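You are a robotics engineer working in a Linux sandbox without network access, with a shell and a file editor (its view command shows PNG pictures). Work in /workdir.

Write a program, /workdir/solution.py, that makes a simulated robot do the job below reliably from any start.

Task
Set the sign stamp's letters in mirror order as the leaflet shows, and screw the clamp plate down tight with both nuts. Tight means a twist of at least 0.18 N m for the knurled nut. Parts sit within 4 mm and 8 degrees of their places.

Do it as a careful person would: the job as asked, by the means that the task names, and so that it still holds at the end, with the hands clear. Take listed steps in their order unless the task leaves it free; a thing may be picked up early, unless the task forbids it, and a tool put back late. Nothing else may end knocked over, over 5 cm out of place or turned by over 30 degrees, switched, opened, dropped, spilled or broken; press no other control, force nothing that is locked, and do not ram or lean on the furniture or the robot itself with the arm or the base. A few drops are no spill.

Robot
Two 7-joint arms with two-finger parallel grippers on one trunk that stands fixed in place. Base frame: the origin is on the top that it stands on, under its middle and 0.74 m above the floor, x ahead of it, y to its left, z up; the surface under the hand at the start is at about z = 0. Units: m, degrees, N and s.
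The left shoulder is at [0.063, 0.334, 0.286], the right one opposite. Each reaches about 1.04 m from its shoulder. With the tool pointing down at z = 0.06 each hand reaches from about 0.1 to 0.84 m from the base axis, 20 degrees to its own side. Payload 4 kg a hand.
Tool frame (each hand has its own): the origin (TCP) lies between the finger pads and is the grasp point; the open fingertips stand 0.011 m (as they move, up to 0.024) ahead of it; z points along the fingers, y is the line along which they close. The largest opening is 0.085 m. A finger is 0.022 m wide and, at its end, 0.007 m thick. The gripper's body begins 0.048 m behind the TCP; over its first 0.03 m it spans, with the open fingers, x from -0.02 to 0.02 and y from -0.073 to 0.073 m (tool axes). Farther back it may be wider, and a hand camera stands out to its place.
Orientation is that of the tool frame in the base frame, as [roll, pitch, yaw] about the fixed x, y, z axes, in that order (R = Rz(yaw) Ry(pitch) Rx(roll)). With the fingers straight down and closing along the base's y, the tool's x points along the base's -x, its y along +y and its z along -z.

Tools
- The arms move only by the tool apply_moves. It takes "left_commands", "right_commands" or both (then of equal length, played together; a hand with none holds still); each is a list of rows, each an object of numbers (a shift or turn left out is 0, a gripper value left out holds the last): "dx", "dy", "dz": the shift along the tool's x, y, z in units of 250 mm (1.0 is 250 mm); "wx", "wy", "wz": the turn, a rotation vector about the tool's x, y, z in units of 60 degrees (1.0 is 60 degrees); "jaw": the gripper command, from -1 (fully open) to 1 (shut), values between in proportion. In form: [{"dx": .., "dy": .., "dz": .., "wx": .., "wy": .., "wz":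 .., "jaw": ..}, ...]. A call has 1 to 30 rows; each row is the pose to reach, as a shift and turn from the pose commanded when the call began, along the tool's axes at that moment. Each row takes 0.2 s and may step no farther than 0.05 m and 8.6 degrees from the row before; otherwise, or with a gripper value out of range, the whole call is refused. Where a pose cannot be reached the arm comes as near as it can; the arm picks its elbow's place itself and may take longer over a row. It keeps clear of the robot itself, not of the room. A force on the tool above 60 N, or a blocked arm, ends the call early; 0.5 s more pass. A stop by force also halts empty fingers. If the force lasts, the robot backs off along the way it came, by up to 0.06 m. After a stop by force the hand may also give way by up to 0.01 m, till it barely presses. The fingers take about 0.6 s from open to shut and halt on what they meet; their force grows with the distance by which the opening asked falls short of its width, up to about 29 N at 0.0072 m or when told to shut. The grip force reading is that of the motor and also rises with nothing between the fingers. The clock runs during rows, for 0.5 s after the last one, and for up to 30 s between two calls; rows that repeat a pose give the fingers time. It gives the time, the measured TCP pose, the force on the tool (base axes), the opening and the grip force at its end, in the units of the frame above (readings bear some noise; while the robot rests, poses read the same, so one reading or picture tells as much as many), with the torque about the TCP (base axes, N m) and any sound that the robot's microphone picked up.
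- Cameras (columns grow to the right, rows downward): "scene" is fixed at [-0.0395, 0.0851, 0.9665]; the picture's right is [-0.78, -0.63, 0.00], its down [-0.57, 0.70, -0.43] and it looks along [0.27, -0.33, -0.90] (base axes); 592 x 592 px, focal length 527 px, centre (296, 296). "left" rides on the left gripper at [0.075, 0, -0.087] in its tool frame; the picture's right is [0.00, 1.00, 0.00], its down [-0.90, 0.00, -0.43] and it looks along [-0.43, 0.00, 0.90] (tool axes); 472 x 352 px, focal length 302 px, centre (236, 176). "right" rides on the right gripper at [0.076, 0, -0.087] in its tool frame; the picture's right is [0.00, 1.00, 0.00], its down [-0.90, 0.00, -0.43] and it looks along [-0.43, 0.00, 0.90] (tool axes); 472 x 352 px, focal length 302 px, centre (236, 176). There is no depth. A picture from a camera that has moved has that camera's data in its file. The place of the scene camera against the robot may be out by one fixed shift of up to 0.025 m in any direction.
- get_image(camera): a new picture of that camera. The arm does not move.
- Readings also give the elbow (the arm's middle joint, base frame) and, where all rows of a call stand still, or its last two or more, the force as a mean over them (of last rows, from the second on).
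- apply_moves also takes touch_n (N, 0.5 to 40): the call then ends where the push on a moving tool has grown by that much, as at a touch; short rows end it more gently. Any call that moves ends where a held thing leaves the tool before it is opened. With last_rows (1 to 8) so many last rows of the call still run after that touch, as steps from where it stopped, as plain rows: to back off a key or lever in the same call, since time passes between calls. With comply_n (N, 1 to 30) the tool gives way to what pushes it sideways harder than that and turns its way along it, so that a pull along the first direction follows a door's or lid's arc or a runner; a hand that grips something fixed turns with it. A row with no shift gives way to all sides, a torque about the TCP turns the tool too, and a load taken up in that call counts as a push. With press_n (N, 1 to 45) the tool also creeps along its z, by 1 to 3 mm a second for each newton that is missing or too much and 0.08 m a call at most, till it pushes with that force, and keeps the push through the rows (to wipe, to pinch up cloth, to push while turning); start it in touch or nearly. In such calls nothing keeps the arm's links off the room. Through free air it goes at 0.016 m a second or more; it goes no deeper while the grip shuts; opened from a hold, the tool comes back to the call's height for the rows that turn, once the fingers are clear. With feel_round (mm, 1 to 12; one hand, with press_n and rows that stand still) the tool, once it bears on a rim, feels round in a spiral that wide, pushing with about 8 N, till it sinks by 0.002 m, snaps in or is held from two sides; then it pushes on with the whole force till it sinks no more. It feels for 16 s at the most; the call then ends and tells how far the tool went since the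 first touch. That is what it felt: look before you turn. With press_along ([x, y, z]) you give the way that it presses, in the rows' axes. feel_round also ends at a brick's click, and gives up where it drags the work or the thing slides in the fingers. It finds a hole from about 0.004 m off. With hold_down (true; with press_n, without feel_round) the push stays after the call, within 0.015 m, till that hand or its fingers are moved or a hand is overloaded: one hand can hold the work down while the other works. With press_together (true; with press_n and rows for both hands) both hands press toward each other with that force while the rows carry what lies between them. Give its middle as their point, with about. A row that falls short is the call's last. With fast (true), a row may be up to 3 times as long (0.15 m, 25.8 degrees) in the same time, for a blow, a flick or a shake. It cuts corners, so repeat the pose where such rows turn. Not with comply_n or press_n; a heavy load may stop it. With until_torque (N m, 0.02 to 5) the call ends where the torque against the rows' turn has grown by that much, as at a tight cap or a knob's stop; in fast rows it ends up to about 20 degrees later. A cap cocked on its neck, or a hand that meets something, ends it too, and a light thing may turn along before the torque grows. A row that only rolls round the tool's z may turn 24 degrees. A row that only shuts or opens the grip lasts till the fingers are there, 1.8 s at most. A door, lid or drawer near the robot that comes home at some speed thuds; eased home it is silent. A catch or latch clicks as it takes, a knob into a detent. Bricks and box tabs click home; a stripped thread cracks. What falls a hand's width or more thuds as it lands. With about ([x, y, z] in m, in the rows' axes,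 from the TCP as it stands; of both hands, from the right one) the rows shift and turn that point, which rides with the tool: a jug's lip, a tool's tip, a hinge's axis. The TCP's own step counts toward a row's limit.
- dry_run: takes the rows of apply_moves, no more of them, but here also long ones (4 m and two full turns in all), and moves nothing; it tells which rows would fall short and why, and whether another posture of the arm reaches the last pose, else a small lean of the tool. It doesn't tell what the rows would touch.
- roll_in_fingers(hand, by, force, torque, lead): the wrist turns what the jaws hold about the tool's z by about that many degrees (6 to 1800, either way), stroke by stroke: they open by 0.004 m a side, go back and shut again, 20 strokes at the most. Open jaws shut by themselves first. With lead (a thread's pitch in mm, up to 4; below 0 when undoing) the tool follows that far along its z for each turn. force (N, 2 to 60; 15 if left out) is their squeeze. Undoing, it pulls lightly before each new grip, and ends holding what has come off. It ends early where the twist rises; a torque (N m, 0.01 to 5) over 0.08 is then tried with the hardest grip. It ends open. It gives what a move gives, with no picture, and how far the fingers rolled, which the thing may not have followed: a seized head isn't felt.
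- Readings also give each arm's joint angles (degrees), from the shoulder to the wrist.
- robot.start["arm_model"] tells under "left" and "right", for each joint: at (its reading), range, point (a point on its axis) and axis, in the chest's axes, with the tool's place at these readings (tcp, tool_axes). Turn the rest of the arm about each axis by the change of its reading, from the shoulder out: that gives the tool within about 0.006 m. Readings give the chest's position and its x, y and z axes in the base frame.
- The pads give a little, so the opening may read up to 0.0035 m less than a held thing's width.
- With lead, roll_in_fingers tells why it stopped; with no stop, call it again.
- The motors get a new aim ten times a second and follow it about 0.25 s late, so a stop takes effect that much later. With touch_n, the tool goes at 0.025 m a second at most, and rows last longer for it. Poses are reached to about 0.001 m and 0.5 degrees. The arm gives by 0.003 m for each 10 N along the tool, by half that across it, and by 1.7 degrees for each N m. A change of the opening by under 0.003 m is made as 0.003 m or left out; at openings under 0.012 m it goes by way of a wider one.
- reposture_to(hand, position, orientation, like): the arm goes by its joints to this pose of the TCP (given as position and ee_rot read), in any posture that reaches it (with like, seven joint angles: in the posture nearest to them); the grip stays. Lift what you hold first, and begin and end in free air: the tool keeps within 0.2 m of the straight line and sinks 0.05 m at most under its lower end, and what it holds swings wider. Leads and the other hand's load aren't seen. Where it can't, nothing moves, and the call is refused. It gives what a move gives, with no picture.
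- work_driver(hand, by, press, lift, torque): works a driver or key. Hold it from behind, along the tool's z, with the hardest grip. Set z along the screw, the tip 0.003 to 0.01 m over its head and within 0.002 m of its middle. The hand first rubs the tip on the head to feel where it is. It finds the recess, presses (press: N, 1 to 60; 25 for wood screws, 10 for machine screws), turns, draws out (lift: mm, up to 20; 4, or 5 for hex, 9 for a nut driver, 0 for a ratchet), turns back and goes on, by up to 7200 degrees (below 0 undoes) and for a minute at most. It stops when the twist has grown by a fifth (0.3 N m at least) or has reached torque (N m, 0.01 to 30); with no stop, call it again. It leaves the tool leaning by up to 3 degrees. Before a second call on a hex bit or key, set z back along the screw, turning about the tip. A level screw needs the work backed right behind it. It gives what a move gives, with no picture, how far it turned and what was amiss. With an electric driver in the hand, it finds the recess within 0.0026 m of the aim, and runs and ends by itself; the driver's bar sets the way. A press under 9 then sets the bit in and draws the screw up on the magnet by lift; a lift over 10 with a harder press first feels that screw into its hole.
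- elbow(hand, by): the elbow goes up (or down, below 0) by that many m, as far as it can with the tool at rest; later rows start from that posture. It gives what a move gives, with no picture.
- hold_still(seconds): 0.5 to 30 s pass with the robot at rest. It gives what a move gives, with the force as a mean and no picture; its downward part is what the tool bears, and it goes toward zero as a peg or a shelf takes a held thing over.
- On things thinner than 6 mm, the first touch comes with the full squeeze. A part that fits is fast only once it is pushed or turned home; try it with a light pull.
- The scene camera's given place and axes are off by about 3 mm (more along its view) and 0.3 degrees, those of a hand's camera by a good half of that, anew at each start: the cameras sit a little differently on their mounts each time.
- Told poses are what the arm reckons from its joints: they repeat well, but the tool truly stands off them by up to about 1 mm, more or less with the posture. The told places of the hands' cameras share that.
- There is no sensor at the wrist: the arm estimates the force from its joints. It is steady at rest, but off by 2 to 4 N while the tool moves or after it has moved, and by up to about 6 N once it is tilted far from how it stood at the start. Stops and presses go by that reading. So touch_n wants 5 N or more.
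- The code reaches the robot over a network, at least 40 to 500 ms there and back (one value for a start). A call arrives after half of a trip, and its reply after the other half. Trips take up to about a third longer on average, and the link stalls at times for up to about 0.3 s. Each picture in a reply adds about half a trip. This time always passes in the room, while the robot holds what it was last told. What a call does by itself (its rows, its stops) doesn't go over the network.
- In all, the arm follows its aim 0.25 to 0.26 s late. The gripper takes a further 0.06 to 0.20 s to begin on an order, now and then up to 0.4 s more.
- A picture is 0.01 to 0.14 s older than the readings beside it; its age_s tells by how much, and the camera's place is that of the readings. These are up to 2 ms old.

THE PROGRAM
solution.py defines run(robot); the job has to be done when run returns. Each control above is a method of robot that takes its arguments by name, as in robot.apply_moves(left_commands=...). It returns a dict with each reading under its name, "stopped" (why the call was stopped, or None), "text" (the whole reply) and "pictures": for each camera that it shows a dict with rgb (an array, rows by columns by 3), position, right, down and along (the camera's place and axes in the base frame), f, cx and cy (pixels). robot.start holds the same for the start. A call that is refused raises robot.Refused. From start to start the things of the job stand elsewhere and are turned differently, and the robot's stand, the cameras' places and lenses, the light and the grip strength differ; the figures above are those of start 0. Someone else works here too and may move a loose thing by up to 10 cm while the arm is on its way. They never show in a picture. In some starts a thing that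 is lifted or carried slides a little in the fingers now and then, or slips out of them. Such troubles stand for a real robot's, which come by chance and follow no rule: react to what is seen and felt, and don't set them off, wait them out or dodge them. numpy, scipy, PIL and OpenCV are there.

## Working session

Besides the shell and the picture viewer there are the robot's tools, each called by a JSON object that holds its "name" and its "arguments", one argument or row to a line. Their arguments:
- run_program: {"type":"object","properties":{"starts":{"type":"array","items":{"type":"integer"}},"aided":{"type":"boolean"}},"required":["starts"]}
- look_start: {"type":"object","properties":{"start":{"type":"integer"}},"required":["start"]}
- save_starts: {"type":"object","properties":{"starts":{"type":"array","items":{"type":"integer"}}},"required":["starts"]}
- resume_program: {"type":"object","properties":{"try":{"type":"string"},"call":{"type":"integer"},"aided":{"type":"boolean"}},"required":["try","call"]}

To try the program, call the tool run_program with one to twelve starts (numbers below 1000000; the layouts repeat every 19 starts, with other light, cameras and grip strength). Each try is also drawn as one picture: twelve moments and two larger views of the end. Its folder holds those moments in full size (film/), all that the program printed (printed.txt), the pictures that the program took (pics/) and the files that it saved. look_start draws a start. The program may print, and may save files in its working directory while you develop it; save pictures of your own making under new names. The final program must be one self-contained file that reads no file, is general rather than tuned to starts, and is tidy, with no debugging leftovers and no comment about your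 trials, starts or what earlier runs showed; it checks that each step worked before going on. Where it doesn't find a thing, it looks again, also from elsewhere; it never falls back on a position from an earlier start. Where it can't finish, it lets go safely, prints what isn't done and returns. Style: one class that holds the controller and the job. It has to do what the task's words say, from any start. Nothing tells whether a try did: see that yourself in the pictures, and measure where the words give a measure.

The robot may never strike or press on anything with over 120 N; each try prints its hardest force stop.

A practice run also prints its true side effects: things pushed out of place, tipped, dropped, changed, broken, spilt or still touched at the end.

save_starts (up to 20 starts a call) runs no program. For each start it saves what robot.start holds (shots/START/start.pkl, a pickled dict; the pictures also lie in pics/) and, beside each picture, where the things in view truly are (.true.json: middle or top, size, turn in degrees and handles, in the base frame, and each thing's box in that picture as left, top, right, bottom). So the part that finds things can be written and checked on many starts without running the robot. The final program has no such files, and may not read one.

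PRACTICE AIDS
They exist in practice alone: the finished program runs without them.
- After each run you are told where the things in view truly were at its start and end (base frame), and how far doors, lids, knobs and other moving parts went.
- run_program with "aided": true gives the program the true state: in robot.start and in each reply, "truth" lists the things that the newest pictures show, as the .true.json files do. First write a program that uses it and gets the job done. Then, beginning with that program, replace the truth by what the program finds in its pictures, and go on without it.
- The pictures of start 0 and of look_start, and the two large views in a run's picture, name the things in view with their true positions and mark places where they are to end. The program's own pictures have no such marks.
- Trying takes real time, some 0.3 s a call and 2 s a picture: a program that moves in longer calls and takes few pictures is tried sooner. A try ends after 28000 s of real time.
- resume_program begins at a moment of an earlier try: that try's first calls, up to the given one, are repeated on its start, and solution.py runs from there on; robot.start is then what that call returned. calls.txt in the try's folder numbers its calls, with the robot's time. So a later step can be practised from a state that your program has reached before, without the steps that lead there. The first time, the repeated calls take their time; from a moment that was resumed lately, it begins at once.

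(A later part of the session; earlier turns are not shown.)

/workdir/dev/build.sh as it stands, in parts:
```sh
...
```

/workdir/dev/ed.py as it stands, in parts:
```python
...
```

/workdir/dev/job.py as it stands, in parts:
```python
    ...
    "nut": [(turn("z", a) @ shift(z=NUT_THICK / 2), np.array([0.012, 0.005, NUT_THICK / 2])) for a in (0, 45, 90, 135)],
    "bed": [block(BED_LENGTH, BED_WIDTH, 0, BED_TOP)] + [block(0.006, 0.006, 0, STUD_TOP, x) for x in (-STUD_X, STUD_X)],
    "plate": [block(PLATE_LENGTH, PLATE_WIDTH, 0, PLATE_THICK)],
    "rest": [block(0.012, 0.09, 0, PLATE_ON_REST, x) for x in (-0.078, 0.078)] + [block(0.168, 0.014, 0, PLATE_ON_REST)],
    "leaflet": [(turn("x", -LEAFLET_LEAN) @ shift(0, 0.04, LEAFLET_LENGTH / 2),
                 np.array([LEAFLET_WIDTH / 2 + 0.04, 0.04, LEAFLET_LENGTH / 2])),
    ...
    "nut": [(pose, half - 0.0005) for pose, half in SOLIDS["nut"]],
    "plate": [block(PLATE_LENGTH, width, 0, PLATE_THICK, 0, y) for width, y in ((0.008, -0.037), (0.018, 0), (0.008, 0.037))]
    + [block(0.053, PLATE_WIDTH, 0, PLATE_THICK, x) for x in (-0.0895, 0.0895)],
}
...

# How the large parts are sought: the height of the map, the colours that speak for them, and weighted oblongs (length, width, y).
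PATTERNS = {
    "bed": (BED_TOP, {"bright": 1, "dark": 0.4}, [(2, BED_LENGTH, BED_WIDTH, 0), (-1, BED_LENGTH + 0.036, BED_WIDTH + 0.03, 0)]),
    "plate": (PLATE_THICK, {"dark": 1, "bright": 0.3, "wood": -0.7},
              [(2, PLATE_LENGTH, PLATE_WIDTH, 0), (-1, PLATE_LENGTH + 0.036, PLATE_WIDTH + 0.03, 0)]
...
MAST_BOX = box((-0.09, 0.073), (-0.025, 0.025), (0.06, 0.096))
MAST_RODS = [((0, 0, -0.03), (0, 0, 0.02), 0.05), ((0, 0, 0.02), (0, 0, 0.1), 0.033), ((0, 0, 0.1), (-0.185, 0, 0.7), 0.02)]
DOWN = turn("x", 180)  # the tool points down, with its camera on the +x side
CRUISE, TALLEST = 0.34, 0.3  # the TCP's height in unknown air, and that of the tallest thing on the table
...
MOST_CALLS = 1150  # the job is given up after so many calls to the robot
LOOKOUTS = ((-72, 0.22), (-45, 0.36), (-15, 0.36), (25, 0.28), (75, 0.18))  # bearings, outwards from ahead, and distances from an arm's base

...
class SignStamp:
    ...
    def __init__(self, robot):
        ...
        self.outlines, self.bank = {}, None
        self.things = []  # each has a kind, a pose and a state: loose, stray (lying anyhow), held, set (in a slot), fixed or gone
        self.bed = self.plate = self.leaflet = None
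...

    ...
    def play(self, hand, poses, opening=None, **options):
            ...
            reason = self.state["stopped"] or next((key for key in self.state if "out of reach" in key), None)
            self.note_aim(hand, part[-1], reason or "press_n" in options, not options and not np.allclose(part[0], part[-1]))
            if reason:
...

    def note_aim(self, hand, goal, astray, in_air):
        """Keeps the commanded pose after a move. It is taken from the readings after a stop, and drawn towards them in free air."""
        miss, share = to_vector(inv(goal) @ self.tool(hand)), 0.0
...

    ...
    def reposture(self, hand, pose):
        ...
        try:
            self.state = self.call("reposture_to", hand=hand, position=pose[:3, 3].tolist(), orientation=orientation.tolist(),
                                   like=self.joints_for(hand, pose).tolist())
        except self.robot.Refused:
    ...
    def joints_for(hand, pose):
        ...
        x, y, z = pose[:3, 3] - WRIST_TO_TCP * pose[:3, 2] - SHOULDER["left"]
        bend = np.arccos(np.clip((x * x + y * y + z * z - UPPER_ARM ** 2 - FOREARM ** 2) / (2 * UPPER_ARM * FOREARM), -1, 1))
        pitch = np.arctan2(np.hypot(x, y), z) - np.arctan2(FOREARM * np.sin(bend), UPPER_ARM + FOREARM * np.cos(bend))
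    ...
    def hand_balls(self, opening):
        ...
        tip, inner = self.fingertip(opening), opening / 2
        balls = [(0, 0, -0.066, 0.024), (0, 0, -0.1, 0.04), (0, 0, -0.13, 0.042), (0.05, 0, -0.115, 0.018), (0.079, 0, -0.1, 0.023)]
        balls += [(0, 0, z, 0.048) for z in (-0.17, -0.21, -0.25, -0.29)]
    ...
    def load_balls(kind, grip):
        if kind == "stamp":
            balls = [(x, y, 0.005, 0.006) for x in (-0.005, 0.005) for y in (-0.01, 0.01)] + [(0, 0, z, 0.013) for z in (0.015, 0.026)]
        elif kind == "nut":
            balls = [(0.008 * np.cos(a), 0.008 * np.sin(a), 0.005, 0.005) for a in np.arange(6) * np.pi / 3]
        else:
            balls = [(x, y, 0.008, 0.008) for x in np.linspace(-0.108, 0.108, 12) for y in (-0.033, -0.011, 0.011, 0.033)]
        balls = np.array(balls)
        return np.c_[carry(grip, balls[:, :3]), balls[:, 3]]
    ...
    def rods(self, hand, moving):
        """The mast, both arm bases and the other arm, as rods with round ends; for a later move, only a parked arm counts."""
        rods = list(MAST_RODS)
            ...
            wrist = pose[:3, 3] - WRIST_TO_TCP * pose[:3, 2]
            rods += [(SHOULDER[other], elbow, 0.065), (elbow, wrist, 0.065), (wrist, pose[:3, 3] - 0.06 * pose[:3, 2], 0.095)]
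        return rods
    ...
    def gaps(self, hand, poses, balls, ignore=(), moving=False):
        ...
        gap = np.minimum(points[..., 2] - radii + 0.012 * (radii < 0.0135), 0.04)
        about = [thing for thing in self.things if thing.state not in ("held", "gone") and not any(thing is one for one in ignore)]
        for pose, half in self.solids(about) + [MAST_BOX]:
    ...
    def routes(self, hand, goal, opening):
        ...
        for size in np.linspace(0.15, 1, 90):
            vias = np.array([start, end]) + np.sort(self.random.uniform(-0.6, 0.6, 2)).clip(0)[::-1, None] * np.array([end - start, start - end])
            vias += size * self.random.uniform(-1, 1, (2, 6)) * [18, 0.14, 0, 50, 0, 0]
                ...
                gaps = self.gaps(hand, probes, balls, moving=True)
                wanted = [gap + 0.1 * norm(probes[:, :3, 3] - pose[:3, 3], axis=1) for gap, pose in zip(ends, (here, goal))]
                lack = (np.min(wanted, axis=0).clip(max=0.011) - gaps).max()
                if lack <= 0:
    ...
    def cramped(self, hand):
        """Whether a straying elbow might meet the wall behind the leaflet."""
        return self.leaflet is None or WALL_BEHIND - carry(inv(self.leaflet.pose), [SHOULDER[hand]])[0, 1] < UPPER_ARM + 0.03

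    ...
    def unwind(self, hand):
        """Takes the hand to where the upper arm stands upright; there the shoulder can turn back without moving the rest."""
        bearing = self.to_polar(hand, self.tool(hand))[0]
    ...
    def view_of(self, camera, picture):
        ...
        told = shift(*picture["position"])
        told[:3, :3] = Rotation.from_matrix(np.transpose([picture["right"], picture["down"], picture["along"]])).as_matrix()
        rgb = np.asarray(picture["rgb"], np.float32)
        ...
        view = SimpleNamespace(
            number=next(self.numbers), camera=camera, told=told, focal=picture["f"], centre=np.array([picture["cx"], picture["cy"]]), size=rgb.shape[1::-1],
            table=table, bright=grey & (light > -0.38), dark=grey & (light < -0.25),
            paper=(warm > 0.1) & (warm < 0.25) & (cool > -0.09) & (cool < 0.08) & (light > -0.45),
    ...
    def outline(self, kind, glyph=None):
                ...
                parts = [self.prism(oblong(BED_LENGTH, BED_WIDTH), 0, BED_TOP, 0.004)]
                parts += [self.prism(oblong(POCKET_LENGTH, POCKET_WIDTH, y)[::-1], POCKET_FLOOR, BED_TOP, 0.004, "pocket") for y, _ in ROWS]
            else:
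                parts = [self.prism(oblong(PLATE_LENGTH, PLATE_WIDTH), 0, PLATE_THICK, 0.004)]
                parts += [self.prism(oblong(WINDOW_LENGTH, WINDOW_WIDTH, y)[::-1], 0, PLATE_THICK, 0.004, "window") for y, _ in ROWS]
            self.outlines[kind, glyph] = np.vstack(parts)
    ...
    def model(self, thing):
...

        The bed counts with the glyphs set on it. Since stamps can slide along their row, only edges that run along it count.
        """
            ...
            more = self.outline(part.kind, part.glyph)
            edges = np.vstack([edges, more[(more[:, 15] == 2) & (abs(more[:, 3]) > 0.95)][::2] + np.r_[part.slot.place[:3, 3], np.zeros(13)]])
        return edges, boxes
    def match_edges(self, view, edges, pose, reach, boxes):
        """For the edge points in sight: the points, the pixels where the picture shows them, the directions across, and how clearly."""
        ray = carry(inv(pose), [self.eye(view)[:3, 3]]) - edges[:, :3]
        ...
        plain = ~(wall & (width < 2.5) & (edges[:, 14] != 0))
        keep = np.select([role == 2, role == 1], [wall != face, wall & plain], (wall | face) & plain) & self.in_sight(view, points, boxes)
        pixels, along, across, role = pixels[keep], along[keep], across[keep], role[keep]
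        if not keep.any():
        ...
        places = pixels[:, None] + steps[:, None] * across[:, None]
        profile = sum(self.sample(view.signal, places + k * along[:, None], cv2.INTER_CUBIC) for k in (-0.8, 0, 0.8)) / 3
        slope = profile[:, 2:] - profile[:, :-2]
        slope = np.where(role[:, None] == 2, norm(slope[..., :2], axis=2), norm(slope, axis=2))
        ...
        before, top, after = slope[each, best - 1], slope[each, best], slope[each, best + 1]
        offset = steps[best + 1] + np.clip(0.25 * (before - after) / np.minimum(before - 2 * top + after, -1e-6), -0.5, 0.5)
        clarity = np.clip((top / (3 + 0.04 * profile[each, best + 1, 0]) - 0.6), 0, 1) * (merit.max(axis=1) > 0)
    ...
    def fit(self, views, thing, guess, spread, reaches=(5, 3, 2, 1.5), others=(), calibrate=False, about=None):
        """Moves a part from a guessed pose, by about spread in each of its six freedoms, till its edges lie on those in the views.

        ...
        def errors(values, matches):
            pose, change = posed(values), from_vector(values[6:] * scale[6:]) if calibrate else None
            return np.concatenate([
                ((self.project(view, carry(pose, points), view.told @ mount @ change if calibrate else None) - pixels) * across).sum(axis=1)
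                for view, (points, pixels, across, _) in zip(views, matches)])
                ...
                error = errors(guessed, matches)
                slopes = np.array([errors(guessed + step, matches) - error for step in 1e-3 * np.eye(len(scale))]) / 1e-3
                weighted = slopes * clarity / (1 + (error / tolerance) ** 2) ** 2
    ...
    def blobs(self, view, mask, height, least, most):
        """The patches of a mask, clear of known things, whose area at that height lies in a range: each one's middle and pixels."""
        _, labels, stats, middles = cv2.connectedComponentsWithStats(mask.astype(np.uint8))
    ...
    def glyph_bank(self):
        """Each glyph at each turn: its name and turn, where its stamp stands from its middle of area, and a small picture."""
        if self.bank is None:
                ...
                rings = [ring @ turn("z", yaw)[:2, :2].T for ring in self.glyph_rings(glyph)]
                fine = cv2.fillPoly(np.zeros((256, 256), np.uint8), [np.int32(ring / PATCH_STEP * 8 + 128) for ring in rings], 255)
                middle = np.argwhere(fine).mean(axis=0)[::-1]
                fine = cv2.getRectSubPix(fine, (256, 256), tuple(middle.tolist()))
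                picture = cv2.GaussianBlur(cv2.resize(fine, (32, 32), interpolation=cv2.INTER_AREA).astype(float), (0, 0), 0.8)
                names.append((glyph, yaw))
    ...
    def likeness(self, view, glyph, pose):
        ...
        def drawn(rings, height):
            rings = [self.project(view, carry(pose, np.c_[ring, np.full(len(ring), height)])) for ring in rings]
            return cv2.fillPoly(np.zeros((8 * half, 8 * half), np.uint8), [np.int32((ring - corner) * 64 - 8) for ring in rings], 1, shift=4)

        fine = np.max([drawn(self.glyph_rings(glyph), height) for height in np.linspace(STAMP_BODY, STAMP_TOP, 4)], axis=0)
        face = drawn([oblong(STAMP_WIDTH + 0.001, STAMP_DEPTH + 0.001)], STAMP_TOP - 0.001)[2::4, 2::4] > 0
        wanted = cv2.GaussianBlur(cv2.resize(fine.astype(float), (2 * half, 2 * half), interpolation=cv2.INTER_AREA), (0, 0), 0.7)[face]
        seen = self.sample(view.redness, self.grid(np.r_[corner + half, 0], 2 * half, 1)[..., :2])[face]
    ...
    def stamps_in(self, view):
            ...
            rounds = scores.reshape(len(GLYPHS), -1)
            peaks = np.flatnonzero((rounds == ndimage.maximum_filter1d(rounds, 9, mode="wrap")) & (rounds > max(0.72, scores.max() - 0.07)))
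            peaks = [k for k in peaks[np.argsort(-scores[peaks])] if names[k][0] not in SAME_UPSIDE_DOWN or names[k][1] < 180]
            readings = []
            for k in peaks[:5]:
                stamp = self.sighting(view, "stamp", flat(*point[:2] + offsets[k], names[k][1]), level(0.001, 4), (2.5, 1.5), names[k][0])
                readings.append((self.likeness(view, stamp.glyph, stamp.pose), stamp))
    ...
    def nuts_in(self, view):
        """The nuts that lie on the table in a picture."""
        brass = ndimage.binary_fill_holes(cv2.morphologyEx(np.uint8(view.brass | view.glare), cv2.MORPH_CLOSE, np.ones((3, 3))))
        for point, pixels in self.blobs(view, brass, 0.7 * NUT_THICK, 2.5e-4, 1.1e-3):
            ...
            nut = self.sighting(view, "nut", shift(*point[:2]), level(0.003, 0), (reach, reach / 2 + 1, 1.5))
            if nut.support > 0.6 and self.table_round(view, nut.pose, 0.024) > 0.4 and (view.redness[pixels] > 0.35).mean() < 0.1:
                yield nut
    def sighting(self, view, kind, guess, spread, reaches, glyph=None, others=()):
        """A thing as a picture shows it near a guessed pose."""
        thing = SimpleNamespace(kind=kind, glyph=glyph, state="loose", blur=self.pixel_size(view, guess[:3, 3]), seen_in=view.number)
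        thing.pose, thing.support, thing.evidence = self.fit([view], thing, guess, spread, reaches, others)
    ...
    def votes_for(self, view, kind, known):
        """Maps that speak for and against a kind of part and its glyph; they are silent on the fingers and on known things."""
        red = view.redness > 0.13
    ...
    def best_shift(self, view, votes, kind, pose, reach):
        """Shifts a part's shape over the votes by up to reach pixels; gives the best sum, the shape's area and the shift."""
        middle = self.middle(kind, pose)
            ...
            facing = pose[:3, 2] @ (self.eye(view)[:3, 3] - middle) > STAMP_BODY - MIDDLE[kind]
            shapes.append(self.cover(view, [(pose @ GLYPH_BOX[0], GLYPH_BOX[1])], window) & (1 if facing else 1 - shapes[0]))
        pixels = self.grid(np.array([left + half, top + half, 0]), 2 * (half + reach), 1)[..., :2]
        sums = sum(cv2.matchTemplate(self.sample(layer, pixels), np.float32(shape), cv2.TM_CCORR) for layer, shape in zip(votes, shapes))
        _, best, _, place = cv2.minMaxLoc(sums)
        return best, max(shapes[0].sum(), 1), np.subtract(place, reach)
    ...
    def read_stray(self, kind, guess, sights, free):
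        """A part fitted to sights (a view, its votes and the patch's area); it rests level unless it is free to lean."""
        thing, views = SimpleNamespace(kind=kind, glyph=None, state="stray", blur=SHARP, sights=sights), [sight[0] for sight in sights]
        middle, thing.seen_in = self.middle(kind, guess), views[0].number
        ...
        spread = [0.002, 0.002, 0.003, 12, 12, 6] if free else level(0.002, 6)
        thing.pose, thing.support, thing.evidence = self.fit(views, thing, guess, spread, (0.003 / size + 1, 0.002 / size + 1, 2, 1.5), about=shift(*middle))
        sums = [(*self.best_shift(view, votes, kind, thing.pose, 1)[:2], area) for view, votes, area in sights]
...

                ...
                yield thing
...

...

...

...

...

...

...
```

```bash
cd /workdir && cat > dev/tidy1.py <<'E'
import sys; sys.path.insert(0,'dev')
from ed import *
def rep(f,key,new,extra=0):
    L=open(f).read().split('\n'); k=[i for i,l in enumerate(L) if key in l and len(l)>120]
    assert len(k)==1,(f,key,k)
    i=k[0]; ind=L[i][:len(L[i])-len(L[i].lstrip())]
    L[i:i+1+extra]=[ind+l if l else '' for l in new.split('\n')]
    open(f,'w').write('\n'.join(L))
# ---- head
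rep(H,'"bed": [block(BED_LENGTH','''"bed": [block(BED_LENGTH, BED_WIDTH, 0, BED_TOP)]
+ [block(0.006, 0.006, 0, STUD_TOP, x) for x in (-STUD_X, STUD_X)],''')
rep(H,'"rest": [block','''"rest": [block(0.012, 0.09, 0, PLATE_ON_REST, x) for x in (-0.078, 0.078)]
+ [block(0.168, 0.014, 0, PLATE_ON_REST)],''')
rep(H,'"plate": [block(PLATE_LENGTH, width','''"plate": [block(PLATE_LENGTH, width, 0, PLATE_THICK, 0, y)
          for width, y in ((0.008, -0.037), (0.018, 0), (0.008, 0.037))]''')
rep(H,'# How the large parts','''# How the large parts are sought: the height of the map, the colours that speak for them, and oblongs (weight, length,
# width, y).''')
rep(H,'"bed": (BED_TOP','''"bed": (BED_TOP, {"bright": 1, "dark": 0.4},
        [(2, BED_LENGTH, BED_WIDTH, 0), (-1, BED_LENGTH + 0.036, BED_WIDTH + 0.03, 0)]),''')
rep(H,'-58 -76','''"-46 -45 -46 -24 -9 -24 -9 4 -80 4 -79 -60 -58 -76 -28 -88 2 -90 34 -82 56 -66 73 -38 79 -4 76 26 66 54 "
"52 71 36 82"],''',1)
rep(H,'MAST_RODS','''MAST_RODS = [((0, 0, -0.03), (0, 0, 0.02), 0.05), ((0, 0, 0.02), (0, 0, 0.1), 0.033),
             ((0, 0, 0.1), (-0.185, 0, 0.7), 0.02)]''')
rep(H,'LOOKOUTS','''
# Where a hand overlooks the table from: bearings, outwards from ahead, and distances from the arm's base.
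LOOKOUTS = ((-72, 0.22), (-45, 0.36), (-15, 0.36), (25, 0.28), (75, 0.18))''')
# ---- control
rep(C,'self.things = []','''self.things = []  # each is loose, stray (lying anyhow), held, set (in a slot), fixed or gone''')
rep(C,'self.note_aim(hand, part[-1]','''in_air = not options and not np.allclose(part[0], part[-1])
self.note_aim(hand, part[-1], reason or "press_n" in options, in_air)''')
rep(C,'Keeps the commanded pose','''"""Keeps the commanded pose: it is taken from the readings after a stop, and drawn towards them in free air."""''')
rep(C,'self.call("reposture_to"','''self.state = self.call("reposture_to", hand=hand, position=pose[:3, 3].tolist(),
                       orientation=orientation.tolist(), like=self.joints_for(hand, pose).tolist())''',1)
# ---- plan
rep(P,'bend = np.arccos','''cosine = (x * x + y * y + z * z - UPPER_ARM ** 2 - FOREARM ** 2) / (2 * UPPER_ARM * FOREARM)
bend = np.arccos(np.clip(cosine, -1, 1))''')
rep(P,'balls = [(0, 0, -0.066','''balls = [(0, 0, -0.066, 0.024), (0, 0, -0.1, 0.04), (0, 0, -0.13, 0.042)]
balls += [(0.05, 0, -0.115, 0.018), (0.079, 0, -0.1, 0.023)]''')
rep(P,'balls = [(x, y, 0.005, 0.006)','''balls = [(x, y, 0.005, 0.006) for x in (-0.005, 0.005) for y in (-0.01, 0.01)]
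balls += [(0, 0, z, 0.013) for z in (0.015, 0.026)]''')
rep(P,'balls = [(x, y, 0.008, 0.008)','''balls = [(x, y, 0.008, 0.008)
         for x in np.linspace(-0.108, 0.108, 12) for y in (-0.033, -0.011, 0.011, 0.033)]''')
rep(P,'The mast, both arm','''"""The mast, the arms' bases and the other arm as round rods; for a later move, only a parked arm counts."""''')
rep(P,'rods += [(SHOULDER[other]','''rods += [(SHOULDER[other], elbow, 0.065), (elbow, wrist, 0.065)]
rods += [(wrist, pose[:3, 3] - 0.06 * pose[:3, 2], 0.095)]''')
rep(P,'about = [thing for','''about = [thing for thing in self.known(state=("loose", "stray", "set", "fixed"))
         if not any(thing is one for one in ignore)]''')
rep(P,'vias = np.array([start, end])','''shares = np.sort(self.random.uniform(-0.6, 0.6, 2)).clip(0)[::-1, None]
vias = np.array([start, end]) + shares * np.array([end - start, start - end])''')
rep(P,'wanted = [gap + 0.1','''wanted = [gap + 0.1 * norm(probes[:, :3, 3] - pose[:3, 3], axis=1)
          for gap, pose in zip(ends, (here, goal))]''')
rep(P,'return self.leaflet is None or','''if self.leaflet is None:
    return True
return WALL_BEHIND - carry(inv(self.leaflet.pose), [SHOULDER[hand]])[0, 1] < UPPER_ARM + 0.03''')
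rep(P,'Takes the hand to where the upper arm','''"""Takes the hand to where the upper arm stands upright, so that the shoulder can turn back by itself."""''')
# ---- look
rep(L,'told[:3, :3] =','''axes = np.transpose([picture["right"], picture["down"], picture["along"]])
told[:3, :3] = Rotation.from_matrix(axes).as_matrix()''')
rep(L,'number=next(self.numbers)','''number=next(self.numbers), camera=camera, told=told, focal=picture["f"],
centre=np.array([picture["cx"], picture["cy"]]), size=rgb.shape[1::-1],''')
rep(L,'POCKET_FLOOR, BED_TOP, 0.004','''pockets = [oblong(POCKET_LENGTH, POCKET_WIDTH, y)[::-1] for y, _ in ROWS]
parts += [self.prism(pocket, POCKET_FLOOR, BED_TOP, 0.004, "pocket") for pocket in pockets]''')
rep(L,'"window") for y','''windows = [oblong(WINDOW_LENGTH, WINDOW_WIDTH, y)[::-1] for y, _ in ROWS]
parts += [self.prism(window, 0, PLATE_THICK, 0.004, "window") for window in windows]''')
rep(L,'The bed counts with','''The bed counts with the glyphs set on it: with their edges along the row, since stamps can slide that way.''')
rep(L,'edges = np.vstack([edges, more','''more = more[(more[:, 15] == 2) & (abs(more[:, 3]) > 0.95)][::2]
edges = np.vstack([edges, more + np.r_[part.slot.place[:3, 3], np.zeros(13)]])''')
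rep(L,'For the edge points in sight','''"""The edge points in sight, the pixels where the picture shows them, the ways across, and their clarity."""''')
rep(L,'keep = np.select','''keep = np.select([role == 2, role == 1], [wall != face, wall & plain], (wall | face) & plain)
keep &= self.in_sight(view, points, boxes)''')
rep(L,'profile = sum(','''profile = sum(self.sample(view.signal, places + k * along[:, None], cv2.INTER_CUBIC)
              for k in (-0.8, 0, 0.8)) / 3''')
rep(L,'offset = steps[best + 1]','''bow = np.minimum(before - 2 * top + after, -1e-6)
offset = steps[best + 1] + np.clip(0.25 * (before - after) / bow, -0.5, 0.5)''')
rep(L,'Moves a part from a guessed','''"""Moves a part from a guessed pose, by about spread in each freedom, till its edges lie on those in the views.''')
rep(L,'self.project(view, carry(pose, points), view.told','''((self.project(view, carry(pose, points), view.told @ lens) - pixels) * across).sum(axis=1)''')
sub(L,'''            pose, change = posed(values), from_vector(values[6:] * scale[6:]) if calibrate else None
''','''            pose, lens = posed(values), mount @ from_vector(values[6:] * scale[6:]) if calibrate else mount
''')
rep(L,'slopes = np.array([errors','''steps = 1e-3 * np.eye(len(scale))
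slopes = np.array([errors(guessed + step, matches) - error for step in steps]) / 1e-3''')
# ---- find
rep(F,'The patches of a mask','''"""The middles and pixels of a mask's patches that are clear of known things and have an area in a range."""''')
rep(F,'Each glyph at each turn','''"""Each glyph at each turn: its name and turn, its stamp's offset from its middle of area, and a picture."""''')
rep(F,'fine = cv2.fillPoly(np.zeros((256','''rings = [np.int32(ring / PATCH_STEP * 8 + 128) for ring in rings]
fine = cv2.fillPoly(np.zeros((256, 256), np.uint8), rings, 255)''')
rep(F,'picture = cv2.GaussianBlur','''picture = cv2.resize(fine, (32, 32), interpolation=cv2.INTER_AREA).astype(float)
picture = cv2.GaussianBlur(picture, (0, 0), 0.8)''')
rep(F,'return cv2.fillPoly(np.zeros((8 * half','''rings = [np.int32((ring - corner) * 64 - 8) for ring in rings]
return cv2.fillPoly(np.zeros((8 * half, 8 * half), np.uint8), rings, 1, shift=4)''')
rep(F,'fine = np.max([drawn','''heights = np.linspace(STAMP_BODY, STAMP_TOP, 4)
fine = np.max([drawn(self.glyph_rings(glyph), height) for height in heights], axis=0)''')
rep(F,'wanted = cv2.GaussianBlur','''wanted = cv2.resize(fine.astype(float), (2 * half, 2 * half), interpolation=cv2.INTER_AREA)
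wanted = cv2.GaussianBlur(wanted, (0, 0), 0.7)[face]''')
rep(F,'peaks = np.flatnonzero((rounds','''highest = rounds == ndimage.maximum_filter1d(rounds, 9, mode="wrap")
peaks = np.flatnonzero(highest & (rounds > max(0.72, scores.max() - 0.07)))''')
rep(F,'peaks = [k for k in peaks','''peaks = peaks[np.argsort(-scores[peaks])]
peaks = [k for k in peaks if names[k][0] not in SAME_UPSIDE_DOWN or names[k][1] < 180]''')
rep(F,'stamp = self.sighting(view, "stamp"','''guess = flat(*point[:2] + offsets[k], names[k][1])
stamp = self.sighting(view, "stamp", guess, level(0.001, 4), (2.5, 1.5), names[k][0])''')
rep(F,'brass = ndimage.binary_fill_holes','''brass = cv2.morphologyEx(np.uint8(view.brass | view.glare), cv2.MORPH_CLOSE, np.ones((3, 3)))
brass = ndimage.binary_fill_holes(brass)''')
rep(F,'if nut.support > 0.6 and','''red = (view.redness[pixels] > 0.35).mean()
if nut.support > 0.6 and self.table_round(view, nut.pose, 0.024) > 0.4 and red < 0.1:''')
rep(F,'thing = SimpleNamespace(kind=kind, glyph=glyph','''blur = self.pixel_size(view, guess[:3, 3])
thing = SimpleNamespace(kind=kind, glyph=glyph, state="loose", blur=blur, seen_in=view.number)''')
rep(F,'Maps that speak for','''"""Maps that speak for and against a kind of part and its glyph, but are silent on fingers and known things."""''')
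rep(F,'Shifts a part\'s shape over','''"""Shifts a part's shape over the votes by up to reach pixels; gives the best sum, its area and the shift."""''')
rep(F,'shapes.append(self.cover','''glyph = self.cover(view, [(pose @ GLYPH_BOX[0], GLYPH_BOX[1])], window)
shapes.append(glyph & (1 if facing else 1 - shapes[0]))''')
rep(F,'sums = sum(cv2.matchTemplate','''sums = sum(cv2.matchTemplate(self.sample(layer, pixels), np.float32(shape), cv2.TM_CCORR)
           for layer, shape in zip(votes, shapes))''')
rep(F,'A part fitted to sights','''"""A part fitted to sights (a view, its votes and the patch's area); it rests level unless free to lean."""''')
rep(F,'thing, views = SimpleNamespace','''thing = SimpleNamespace(kind=kind, glyph=None, state="stray", blur=SHARP, sights=sights)
views = [sight[0] for sight in sights]''')
rep(F,'thing.pose, thing.support, thing.evidence = self.fit(views','''reaches = (0.003 / size + 1, 0.002 / size + 1, 2, 1.5)
thing.pose, thing.support, thing.evidence = self.fit(views, thing, guess, spread, reaches, about=shift(*middle))''')
rep(F,'The point on one camera','''"""Where one camera's ray through a point is nearest to another's; the point itself if they hardly differ."""''')
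rep(F,'return eyes[0] + rays[0]','''if rays[0] @ rays[1] <= -0.975:
    return point
return eyes[0] + rays[0] * np.linalg.lstsq(rays.T, eyes[1] - eyes[0], rcond=None)[0][0]''')
rep(F,'Stamps or nuts that lie anyhow','''"""Stamps or nuts that lie anyhow, as after a fall. One that was seen before is fitted to those pictures too."""''')
between(F,'''        _, _, stats, middles = cv2.connectedComponentsWithStats(np.uint8(ndimage''','''            if thing.support > 0.7 - 0.08''','''        patches = ndimage.binary_opening(votes[0] > 0.5, np.ones((3, 3)))
        _, _, stats, middles = cv2.connectedComponentsWithStats(np.uint8(patches))
        for (left, top, width, height, area), pixel in zip(stats[1:], middles[1:] + 0.5):
            point = self.on_level(view, pixel, 0.02)
            size = self.pixel_size(view, point)
            whole = min(left, top, *np.subtract(view.size, (left + width, top + height))) > 1
            likely = whole and 1.5e-4 < area * size ** 2 < 4e-3 and size < 0.0014
            if not (likely and self.in_sight(view, point[None], backdrop)[0]):
                continue
            sight, guesses = (view, votes, area), self.rough_poses(view, votes, kind, pixel)
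            readings = [self.read_stray(kind, pose, [sight], free) for pose in guesses for free in (False, True)]
            thing = max(readings, key=lambda thing: thing.merit)
            for old in earlier:
                if old.kind == kind and norm(self.project(view, self.middle(kind, old.pose)) - pixel) * size < 0.022:
                    both = self.read_again(old, thing, guesses, sight)
                    thing = both if both.support > max(0.62, thing.support - 0.25) else thing
''')
sub(F,'''    def strays_in(self''','''    def read_again(self, old, new, guesses, sight):
        """A stray part fitted to a new sight and to the earlier ones at once."""
        there, starts = self.middle(old.kind, old.pose), []
        for pose in (new.pose, *guesses, shift(*self.middle(old.kind, new.pose) - there) @ old.pose):
            middle = self.middle(old.kind, pose)
            starts.append(shift(*self.crossing(sight[0], middle, old.sights[0][0], there) - middle) @ pose)
        readings = [self.read_stray(old.kind, pose, [sight, *old.sights[:2]], True) for pose in (*starts, old.pose)]
        return max(readings, key=lambda thing: thing.merit)

    def strays_in(self''')
rep(F,'Where a large part\'s pattern','''"""How well, from 0 to 1, and where a large part's pattern suits a picture best; rise is its underside's z."""''')
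rep(F,'x, y, _ = np.moveaxis(abs(self.grid','''square, kernel = self.grid((0, 0, 0), 121, 0.004) @ turn("z", yaw)[:3, :3], 0
for weight, length, width, y in oblongs:
    kernel = kernel + weight * (abs(square[..., 0]) < length / 2) * (abs(square[..., 1] - y) < width / 2)
inside, around = (cv2.filter2D(votes, -1, np.float32(part / part.sum()), borderType=cv2.BORDER_CONSTANT)
                  for part in (kernel > 0, kernel < 0))''',2)
rep(F,'best = (float(scores.max())','''x, y, _ = points[np.unravel_index(scores.argmax(), scores.shape)]
best = (float(scores.max()), flat(x, y, yaw, rise))''')
rep(F,'The bed or the plate, if a picture','''"""The bed or the plate, if a picture shows enough of it. A fallen plate is sought at any height and lean."""''')
rep(F,'for roll, pitch in itertools.product((0, -14','''leans = itertools.product((0, -14, 14, -28, 28), (0, -8, 8))
for roll, pitch in leans if score > 0.25 and fallen and rise else ():''')
rep(F,'slabs.append(self.sighting(view, kind, pose @ turn("x", roll)','''leaning = pose @ turn("x", roll) @ turn("y", pitch)
slabs.append(self.sighting(view, kind, leaning, [0.005, 0.005, 0.01, 6, 4, 3], reaches))''')
rep(F,'slabs = [slab for slab in slabs','''slabs = [slab for slab in slabs
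         if slab.support > 0.55 and self.in_sight(view, carry(slab.pose, ends)).sum() >= 6]''')
# ---- track
rep(T,'return [thing for thing in self.things if thing.state in state','''return [thing for thing in self.things
        if thing.state in state and kind in (None, thing.kind) and glyph in (None, thing.glyph)]''')
rep(T,'return sum((needed -','''found = collections.Counter(thing.glyph for thing in self.known(kind, ("loose", "held", "set")))
return sum((needed - found).values())''')
rep(T,'Marks as free the air','''"""Marks as free the air through which a picture shows the bare table, and measures the way to all the rest."""''')
rep(T,'self.seen_free |=','''pixels = self.project(view, MAP_POINTS).reshape(-1, MAP_SHAPE[2], 2)
self.seen_free |= self.sample(bare, pixels).reshape(MAP_SHAPE) > 0.5''')
rep(T,'for pose, half in self.solids([thing for thing in self.known(state=("loose", "fixed"))','''low_things = [thing for thing in self.known(state=("loose", "fixed")) if thing is not self.leaflet]
for pose, half in self.solids(low_things) + [MAST_BOX]:''')
rep(T,'over_table = cv2.fillConvexPoly','''hull = cv2.convexHull(np.int32(corners[:, ::-1]))
over_table = cv2.fillConvexPoly(np.zeros(MAP_SHAPE[:2], np.uint8), hull, 1) > 0''')
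rep(T,'behind = (floor','''behind = (floor[..., 0] < -0.05) & over_table[round(-MAP_CORNER[0] / MAP_CELL)]  # beyond the table's near edge''')
rep(T,'self.clutter = np.where','''depth, distance = ndimage.distance_transform_edt(taken), ndimage.distance_transform_edt(~taken)
self.clutter = np.where(taken, 0.5 - depth, distance - 0.5) * MAP_CELL''')
rep(T,'self.leaflet = self.replace','''leaflet = SimpleNamespace(kind="leaflet", glyph=None, state="fixed", pose=pose, support=score)
self.leaflet = self.replace(self.leaflet, leaflet)''')
rep(T,'self.things.append(SimpleNamespace(kind="rest"','''pose = self.plate.pose @ shift(z=-PLATE_ON_REST)
self.things.append(SimpleNamespace(kind="rest", glyph=None, state="fixed", pose=pose))''')
rep(T,'Brings the loose things up','''"""Adds new loose things, strikes off missing ones, and lets sharper sightings replace older ones."""''')
rep(T,'inside = np.vstack([carry','''ring = np.c_[circle(0.4, 6), np.zeros(6)]
inside = np.vstack([carry(pose, ring * half) for pose, half in self.solids([thing])])''')
rep(T,'elif (not self.missing(kind) or self.share','''elif (not self.missing(kind)
      or self.share(view, view.table, self.grid(middle, 3, 0.004).reshape(-1, 3)) > 0.7''')
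rep(T,'for scatter in','') if False else None
E
python dev/tidy1.py && awk 'length>120 {print substr(FILENAME,5,2)":"FNR": "$0}' src/*.py
```

```text
37:154:         """Gives what wanted() finds among the known things, after looking for it from more and more places if need be."""
37:166:         far = {hand: max(norm(place[:2, 3] - SHOULDER[hand][:2]), 0.55) + 0.1 * (hand in self.parked) for hand in self.calibrated}
40:53:         """The most upright lie in which a part in this grip can be put down, high enough for the fingers to clear the table."""
40:55:         lie = self.settled(kind, min(lies, key=lambda lie: (max(lean_of(lie @ inv(grip) @ DOWN), 54), self.awry(kind, lie))))
40:68:         hands = sorted(sorted(self.calibrated), key=lambda hand: abs(self.distance(hand, slot) - 0.42) + 0.1 * self.cramped(hand))
40:98:                 cost += lean_of(grasp @ DOWN) / 100 + 0.3 * (grasp[2, 0] < -0.1) + 100 * max(0.008 - gap, 0) + 1.5 * awry
40:100:                 cost += 10 * strain + 2 * (kind == "nut" and self.cramped(hand)) - 1.2 * self.in_view(hand, thing, hover)
40:141:         """Goes to look at the handiest of these things, or takes it if it is in view; gives the way once it is taken."""
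40:142:         ways = [way for thing in things for way in self.ways(thing, slot)] or [way for thing in things for way in self.ways(thing)]
40:163:         """Level pushes with the shut fingertips that would take a thing to where it can be gripped, each with its cost."""
40:169:             for hand, lean, roll in itertools.product(sorted(self.calibrated), (0, 25, 45), (0, 90, -90, 170)) if costs else ():
40:170:                 tool = flat(*middle[:2], self.to_polar(hand, shift(*middle) @ DOWN)[0]) @ turn("y", lean) @ turn("z", roll)
40:174:                 gap = min(self.room(hand, start, shift(z=0.06) @ start, balls, ()), self.room(hand, end, start, balls, [thing]),
40:177:                     yield SimpleNamespace(hand=hand, start=start, end=end, cost=min(costs) + lean / 100 + 100 * max(0.008 - gap, 0))
40:181:         seen = any(self.observe(hand).number == thing.seen_in for hand in itertools.islice(self.overlook(thing.pose), 3))
40:223:         """Whether a thing could be taken on with ease from where it lies: to its slot, or at least to a more upright lie."""
40:230:         balls = np.vstack([self.hand_balls(self.width(load.kind, load.grip) + 0.014), self.load_balls(load.kind, load.grip)])
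40:235:         for spot in spots[np.argsort(norm(spots - here[:3, 3], axis=1) + 0.5 * norm(spots - self.bed.pose[:3, 3], axis=1))]:
40:262:                         if hasattr(load, "sights") or lean_of(load.pose) > 10 or self.observe(hand).number != load.seen_in:
50:5:         """Fits the bed near a guessed pose. A plate on it has some play there, so the two are fitted apart and then averaged."""
50:10:         rest = [(move @ pose, half) for pose, half in self.opaque(self.known("stamp", ("set",)) + self.known("nut", ("set",)))]
50:22:             for guess, (x, y) in itertools.product((self.bed.pose, found), [(0, 0), *circle(0.0025, 4), *circle(0.006, 8)]):
50:35:         """Shifts the bed till a nut's stud stands where a picture shows it, lighter than the plate; gives whether it does."""
50:44:         light = self.sample(np.log(view.signal[..., 0] + 4), self.grid(np.r_[middle, 0], 2 * (half + reach) + 1, step)[..., :2])
50:45:         _, best, _, peak = cv2.minMaxLoc(np.nan_to_num(cv2.matchTemplate(light, inside, cv2.TM_CCOEFF_NORMED, mask=near)))
50:47:         move = self.on_level(view, middle + (np.array(peak) - reach) * step, height) - self.on_level(view, middle, height)
50:53:         """Whether pictures show a set part in its slot, or None if they show too little of it. A nut may stand high on its stud."""
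50:58:         guesses, reaches = [place @ shift(z=rise) for rise in ((0, 0.005) if is_nut or len(views) > 1 else (0,))], (6, 4, 2, 1.5)
50:64:         pose, support, count = max((self.fit(views, part, guess, spread, reaches, others) for guess in guesses), key=lambda fit: fit[1])
50:71:         return bool(support > 0.5 and like > 0.6 and np.all(abs(off) < [0.0055, 0.003, 0.01 if is_nut else 0.003, 5, 5, 6]))
50:200:             lookout = 0.045 * np.sign(self.held[hand].grip[0, 0]), np.copysign(0.07, tool[1, 3])  # the camera over the bed's end
50:209:                     if min(above, self.lowest_finger(self.tool(hand), PLATE_WIDTH) - BED_TOP) < 0.0025 or not self.holds(hand):
50:215:                 self.wriggle(hand, slot.place, (self.height_over(hand, slot.place) + 0.002, heights[0] + 0.005), 0.001, 48)
50:227:         place = slot.place @ turn("z", yaw_of(inv(self.bed.pose) @ self.station(hand, slot) @ turn("z", -60) @ nut.grip))
50:257:                      for one, roll in ((hand, -90), (taker, 0))] for radius in (0.32, 0.27) for height in (0.24, CRUISE)]
50:279:             options.append((self.gaps(hand, pose @ turn("z", np.linspace(-80, 80, 9)), balls, on_bed).min().clip(max=0.015), pose))
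50:283:         """Goes to a pose that differs mostly by a roll: all else is made good first, since a pure roll may go faster."""
50:291:         """Grips the nut on its stud, turns it by one stroke and lets go; gives the widths between the pads before and after."""
50:304:         That takes about twice the twist that is asked for. A strong hand is eased, or it would turn the loose bed instead.
50:305:         A stroke begins on the flats where the last one ended, and brings the pads onto a ridge if the nut does not follow.
50:325:         if self.travel(hand, shift(z=HOVER["nut"]) @ grasp, NUT_OPENING + 0.006, grasp) and self.measure_bed(self.look(hand)):
50:333:         self.unchecked |= not nut.tight or (not self.open_slots() and all(nut.tight for nut in self.known("nut", ("set",))))
50:339:         """The slots on the bed in the order in which they are filled. The stamps of a row, but for the last, are slid together."""
50:361:         """Counts a nut that is found on its stud as set, since it must not be pulled; likewise the plate, if it lies home."""
50:369:                     home = norm(off) < 0.003 and abs(part.pose[:3, 0] @ place[:3, 0]) > 0.9995 and not self.open_slots("stamp")
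50:378:         strays = self.known(state=("stray",)) + [thing for thing in self.known() if thing.kind != "plate" and thing.pose[2, 3] > 0.005]
50:380:         beside = [thing for thing in self.known() if thing.kind != "plate" and any(apart(thing.pose, stray.pose) < 0.06 for stray in strays)]
```

```bash
cd /workdir && (sed -n '1,8p' dev/tidy1.py; cat <<'E'
rep(T,'Gives what wanted()','''"""Gives what wanted() finds among the known things, after looking from more and more places if need be."""''')
rep(T,'far = {hand: max(norm','''far = {hand: max(norm(place[:2, 3] - SHOULDER[hand][:2]), 0.55) + 0.1 * (hand in self.parked)
       for hand in self.calibrated}''')
rep(G,'The most upright lie','''"""The most upright lie in which a part in this grip can be put down, with the fingers clear of the table."""''')
rep(G,'lie = self.settled(kind, min(lies','''lie = min(lies, key=lambda lie: (max(lean_of(lie @ inv(grip) @ DOWN), 54), self.awry(kind, lie)))
lie = self.settled(kind, lie)''')
rep(G,'hands = sorted(sorted(self.calibrated)','''far = {hand: self.distance(hand, slot) for hand in sorted(self.calibrated)}
hands = sorted(far, key=lambda hand: abs(far[hand] - 0.42) + 0.1 * self.cramped(hand))
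return [hand for hand in hands if EASY_REACH[0] < far[hand] < EASY_REACH[1]] or hands''',1)
rep(G,'cost += lean_of(grasp @ DOWN)','''cost += lean_of(grasp @ DOWN) / 100 + 0.3 * (grasp[2, 0] < -0.1) + 1.5 * awry
cost += 100 * max(0.008 - gap, 0) - 1.2 * self.in_view(hand, thing, hover)''')
rep(G,'cost += 10 * strain','''cost += 10 * strain + 2 * (kind == "nut" and self.cramped(hand))''')
rep(G,'Goes to look at the handiest','''"""Goes to look at the handiest of these things, or takes it if it is in view; gives the way once it is held."""''')
rep(G,'ways = [way for thing in things for way in self.ways(thing, slot)]','''ways = [way for thing in things for way in self.ways(thing, slot)]
ways = ways or [way for thing in things for way in self.ways(thing)]''')
rep(G,'Level pushes with the shut','''"""Level pushes with the shut fingertips that would take a thing to where it can be gripped, with their costs."""''')
rep(G,'for hand, lean, roll in itertools.product(sorted','''stances = itertools.product(sorted(self.calibrated), (0, 25, 45), (0, 90, -90, 170))
for hand, lean, roll in stances if costs else ():''')
rep(G,'tool = flat(*middle[:2], self.to_polar','''bearing = self.to_polar(hand, shift(*middle) @ DOWN)[0]
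tool = flat(*middle[:2], bearing) @ turn("y", lean) @ turn("z", roll)''')
rep(G,'gap = min(self.room(hand, start, shift(z=0.06)','''gap = min(self.room(hand, start, shift(z=0.06) @ start, balls, ()),
          self.room(hand, end, start, balls, [thing]),''')
rep(G,'yield SimpleNamespace(hand=hand, start=start','''cost = min(costs) + lean / 100 + 100 * max(0.008 - gap, 0)
yield SimpleNamespace(hand=hand, start=start, end=end, cost=cost)''')
rep(G,'seen = any(self.observe(hand)','''stops = itertools.islice(self.overlook(thing.pose), 3)
seen = any(self.observe(hand).number == thing.seen_in for hand in stops)''')
rep(G,'Whether a thing could be taken on with ease','''"""Whether a thing could be taken on with ease from where it lies: to its slot, or to a more upright lie."""''')
rep(G,'balls = np.vstack([self.hand_balls(self.width','''opening = self.width(load.kind, load.grip) + 0.014
balls = np.vstack([self.hand_balls(opening), self.load_balls(load.kind, load.grip)])''')
rep(G,'for spot in spots[np.argsort','''far = norm(spots - here[:3, 3], axis=1) + 0.5 * norm(spots - self.bed.pose[:3, 3], axis=1)
for spot in spots[np.argsort(far)]:''')
rep(G,'if hasattr(load, "sights")','''doubtful = hasattr(load, "sights") or lean_of(load.pose) > 10
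if doubtful or self.observe(hand).number != load.seen_in:''')
rep(JB,'Fits the bed near a guessed','''"""Fits the bed near a guessed pose. A plate on it has some play, so the two are fitted apart and averaged."""''')
rep(JB,'rest = [(move @ pose, half)','''small = self.known("stamp", ("set",)) + self.known("nut", ("set",))
rest = [(move @ pose, half) for pose, half in self.opaque(small)]''')
rep(JB,'for guess, (x, y) in itertools.product((self.bed.pose','''offsets = [(0, 0), *circle(0.0025, 4), *circle(0.006, 8)]
for guess, (x, y) in itertools.product((self.bed.pose, found), offsets):''')
rep(JB,'Shifts the bed till a nut','''"""Shifts the bed till a stud stands where a picture shows it, lighter than the plate; gives whether it does."""''')
rep(JB,'light = self.sample(np.log','''pixels = self.grid(np.r_[middle, 0], 2 * (half + reach) + 1, step)[..., :2]
light = self.sample(np.log(view.signal[..., 0] + 4), pixels)''')
rep(JB,'_, best, _, peak = cv2.minMaxLoc','''scores = np.nan_to_num(cv2.matchTemplate(light, inside, cv2.TM_CCOEFF_NORMED, mask=near))
_, best, _, peak = cv2.minMaxLoc(scores)''')
rep(JB,'move = self.on_level(view, middle + (np.array','''found = middle + (np.array(peak) - reach) * step
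move = self.on_level(view, found, height) - self.on_level(view, middle, height)''')
rep(JB,'Whether pictures show a set part','''"""Whether pictures show a set part in its slot, or None if they show too little. A nut may stand high."""''')
rep(JB,'guesses, reaches = [place @ shift(z=rise)','''rises = (0, 0.005) if is_nut or len(views) > 1 else (0,)
guesses, reaches = [place @ shift(z=rise) for rise in rises], (6, 4, 2, 1.5)''')
rep(JB,'pose, support, count = max((self.fit(views, part','''fits = [self.fit(views, part, guess, spread, reaches, others) for guess in guesses]
pose, support, count = max(fits, key=lambda fit: fit[1])''')
rep(JB,'return bool(support > 0.5 and like','''allowed = [0.0055, 0.003, 0.01 if is_nut else 0.003, 5, 5, 6]
return bool(support > 0.5 and like > 0.6 and np.all(abs(off) < allowed))''')
rep(JB,'lookout = 0.045 *','''lookout = 0.045 * np.sign(self.held[hand].grip[0, 0]), np.copysign(0.07, tool[1, 3])  # over the bed's end''')
rep(JB,'if min(above, self.lowest_finger','''fingers = self.lowest_finger(self.tool(hand), PLATE_WIDTH) - BED_TOP
if min(above, fingers) < 0.0025 or not self.holds(hand):''')
rep(JB,'self.wriggle(hand, slot.place, (self.height_over','''way_up = self.height_over(hand, slot.place) + 0.002, heights[0] + 0.005
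self.wriggle(hand, slot.place, way_up, 0.001, 48)''')
rep(JB,'place = slot.place @ turn("z", yaw_of','''start = self.station(hand, slot) @ turn("z", -60)
place = slot.place @ turn("z", yaw_of(inv(self.bed.pose) @ start @ nut.grip))''')
rep(JB,'for one, roll in ((hand, -90)','''for one, roll in ((hand, -90), (taker, 0))]''')
sub(JB,'''for one, roll in ((hand, -90), (taker, 0))]
''','''for one, roll in ((hand, -90), (taker, 0))]
                    for radius in (0.32, 0.27) for height in (0.24, CRUISE)]
''')
rep(JB,'options.append((self.gaps(hand, pose @ turn','''gaps = self.gaps(hand, pose @ turn("z", np.linspace(-80, 80, 9)), balls, on_bed)
options.append((min(gaps.min(), 0.015), pose))''')
rep(JB,'Goes to a pose that differs mostly','''"""Goes to a pose that differs mostly by a roll: all else is made good first, as a pure roll may go faster."""''')
rep(JB,'Grips the nut on its stud','''"""Grips the nut on its stud, turns it by one stroke and lets go; gives the openings before and after."""''')
rep(JB,'That takes about twice','''That takes more than the twist that is asked for. A strong hand is eased, or it would turn the loose bed
instead. A stroke begins on the flats where the last one ended, and brings the pads onto a ridge if the nut
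does not follow.''',1)
rep(JB,'if self.travel(hand, shift(z=HOVER["nut"]) @ grasp','''arrived = self.travel(hand, shift(z=HOVER["nut"]) @ grasp, NUT_OPENING + 0.006, grasp)
if arrived and self.measure_bed(self.look(hand)):''')
rep(JB,'self.unchecked |= not nut.tight or','''finished = not self.open_slots() and all(nut.tight for nut in self.known("nut", ("set",)))
self.unchecked |= finished or not nut.tight''')
rep(JB,'The slots on the bed in the order','''"""The slots on the bed in the order of filling. The stamps of a row, but for the last, are slid together."""''')
rep(JB,'Counts a nut that is found','''"""Counts a nut that is found on its stud as set, as it must not be pulled; likewise a plate that lies home."""''')
rep(JB,'home = norm(off) < 0.003 and abs','''square = abs(part.pose[:3, 0] @ place[:3, 0]) > 0.9995
home = norm(off) < 0.003 and square and not self.open_slots("stamp")''')
rep(JB,'strays = self.known(state=("stray",)) + [thing','''small = [thing for thing in self.known() if thing.kind != "plate"]
strays = self.known(state=("stray",)) + [thing for thing in small if thing.pose[2, 3] > 0.005]''')
rep(JB,'beside = [thing for thing in self.known()','''beside = [thing for thing in small if any(apart(thing.pose, stray.pose) < 0.06 for stray in strays)]''')
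E
) > dev/tidy2.py && sed -n 1,9p dev/tidy2.py && python dev/tidy2.py && awk 'length>120 {print substr(FILENAME,5,2)":"FNR": "$0}' src/*.py; bash dev/build.sh; python dev/lint.py
```

```text
import sys; sys.path.insert(0,'dev')
from ed import *
def rep(f,key,new,extra=0):
    L=open(f).read().split('\n'); k=[i for i,l in enumerate(L) if key in l and len(l)>120]
    assert len(k)==1,(f,key,k)
    i=k[0]; ind=L[i][:len(L[i])-len(L[i].lstrip())]
    L[i:i+1+extra]=[ind+l if l else '' for l in new.split('\n')]
    open(f,'w').write('\n'.join(L))
rep(T,'Gives what wanted()','''"""Gives what wanted() finds among the known things, after looking from more and more places if need be."""''')
40:167:         """Level pushes with the shut fingertips that would take a thing to where it can be gripped, with their costs."""
unused ['__init__']
undefined set()
no attr set()
lines 2046 long 0
```

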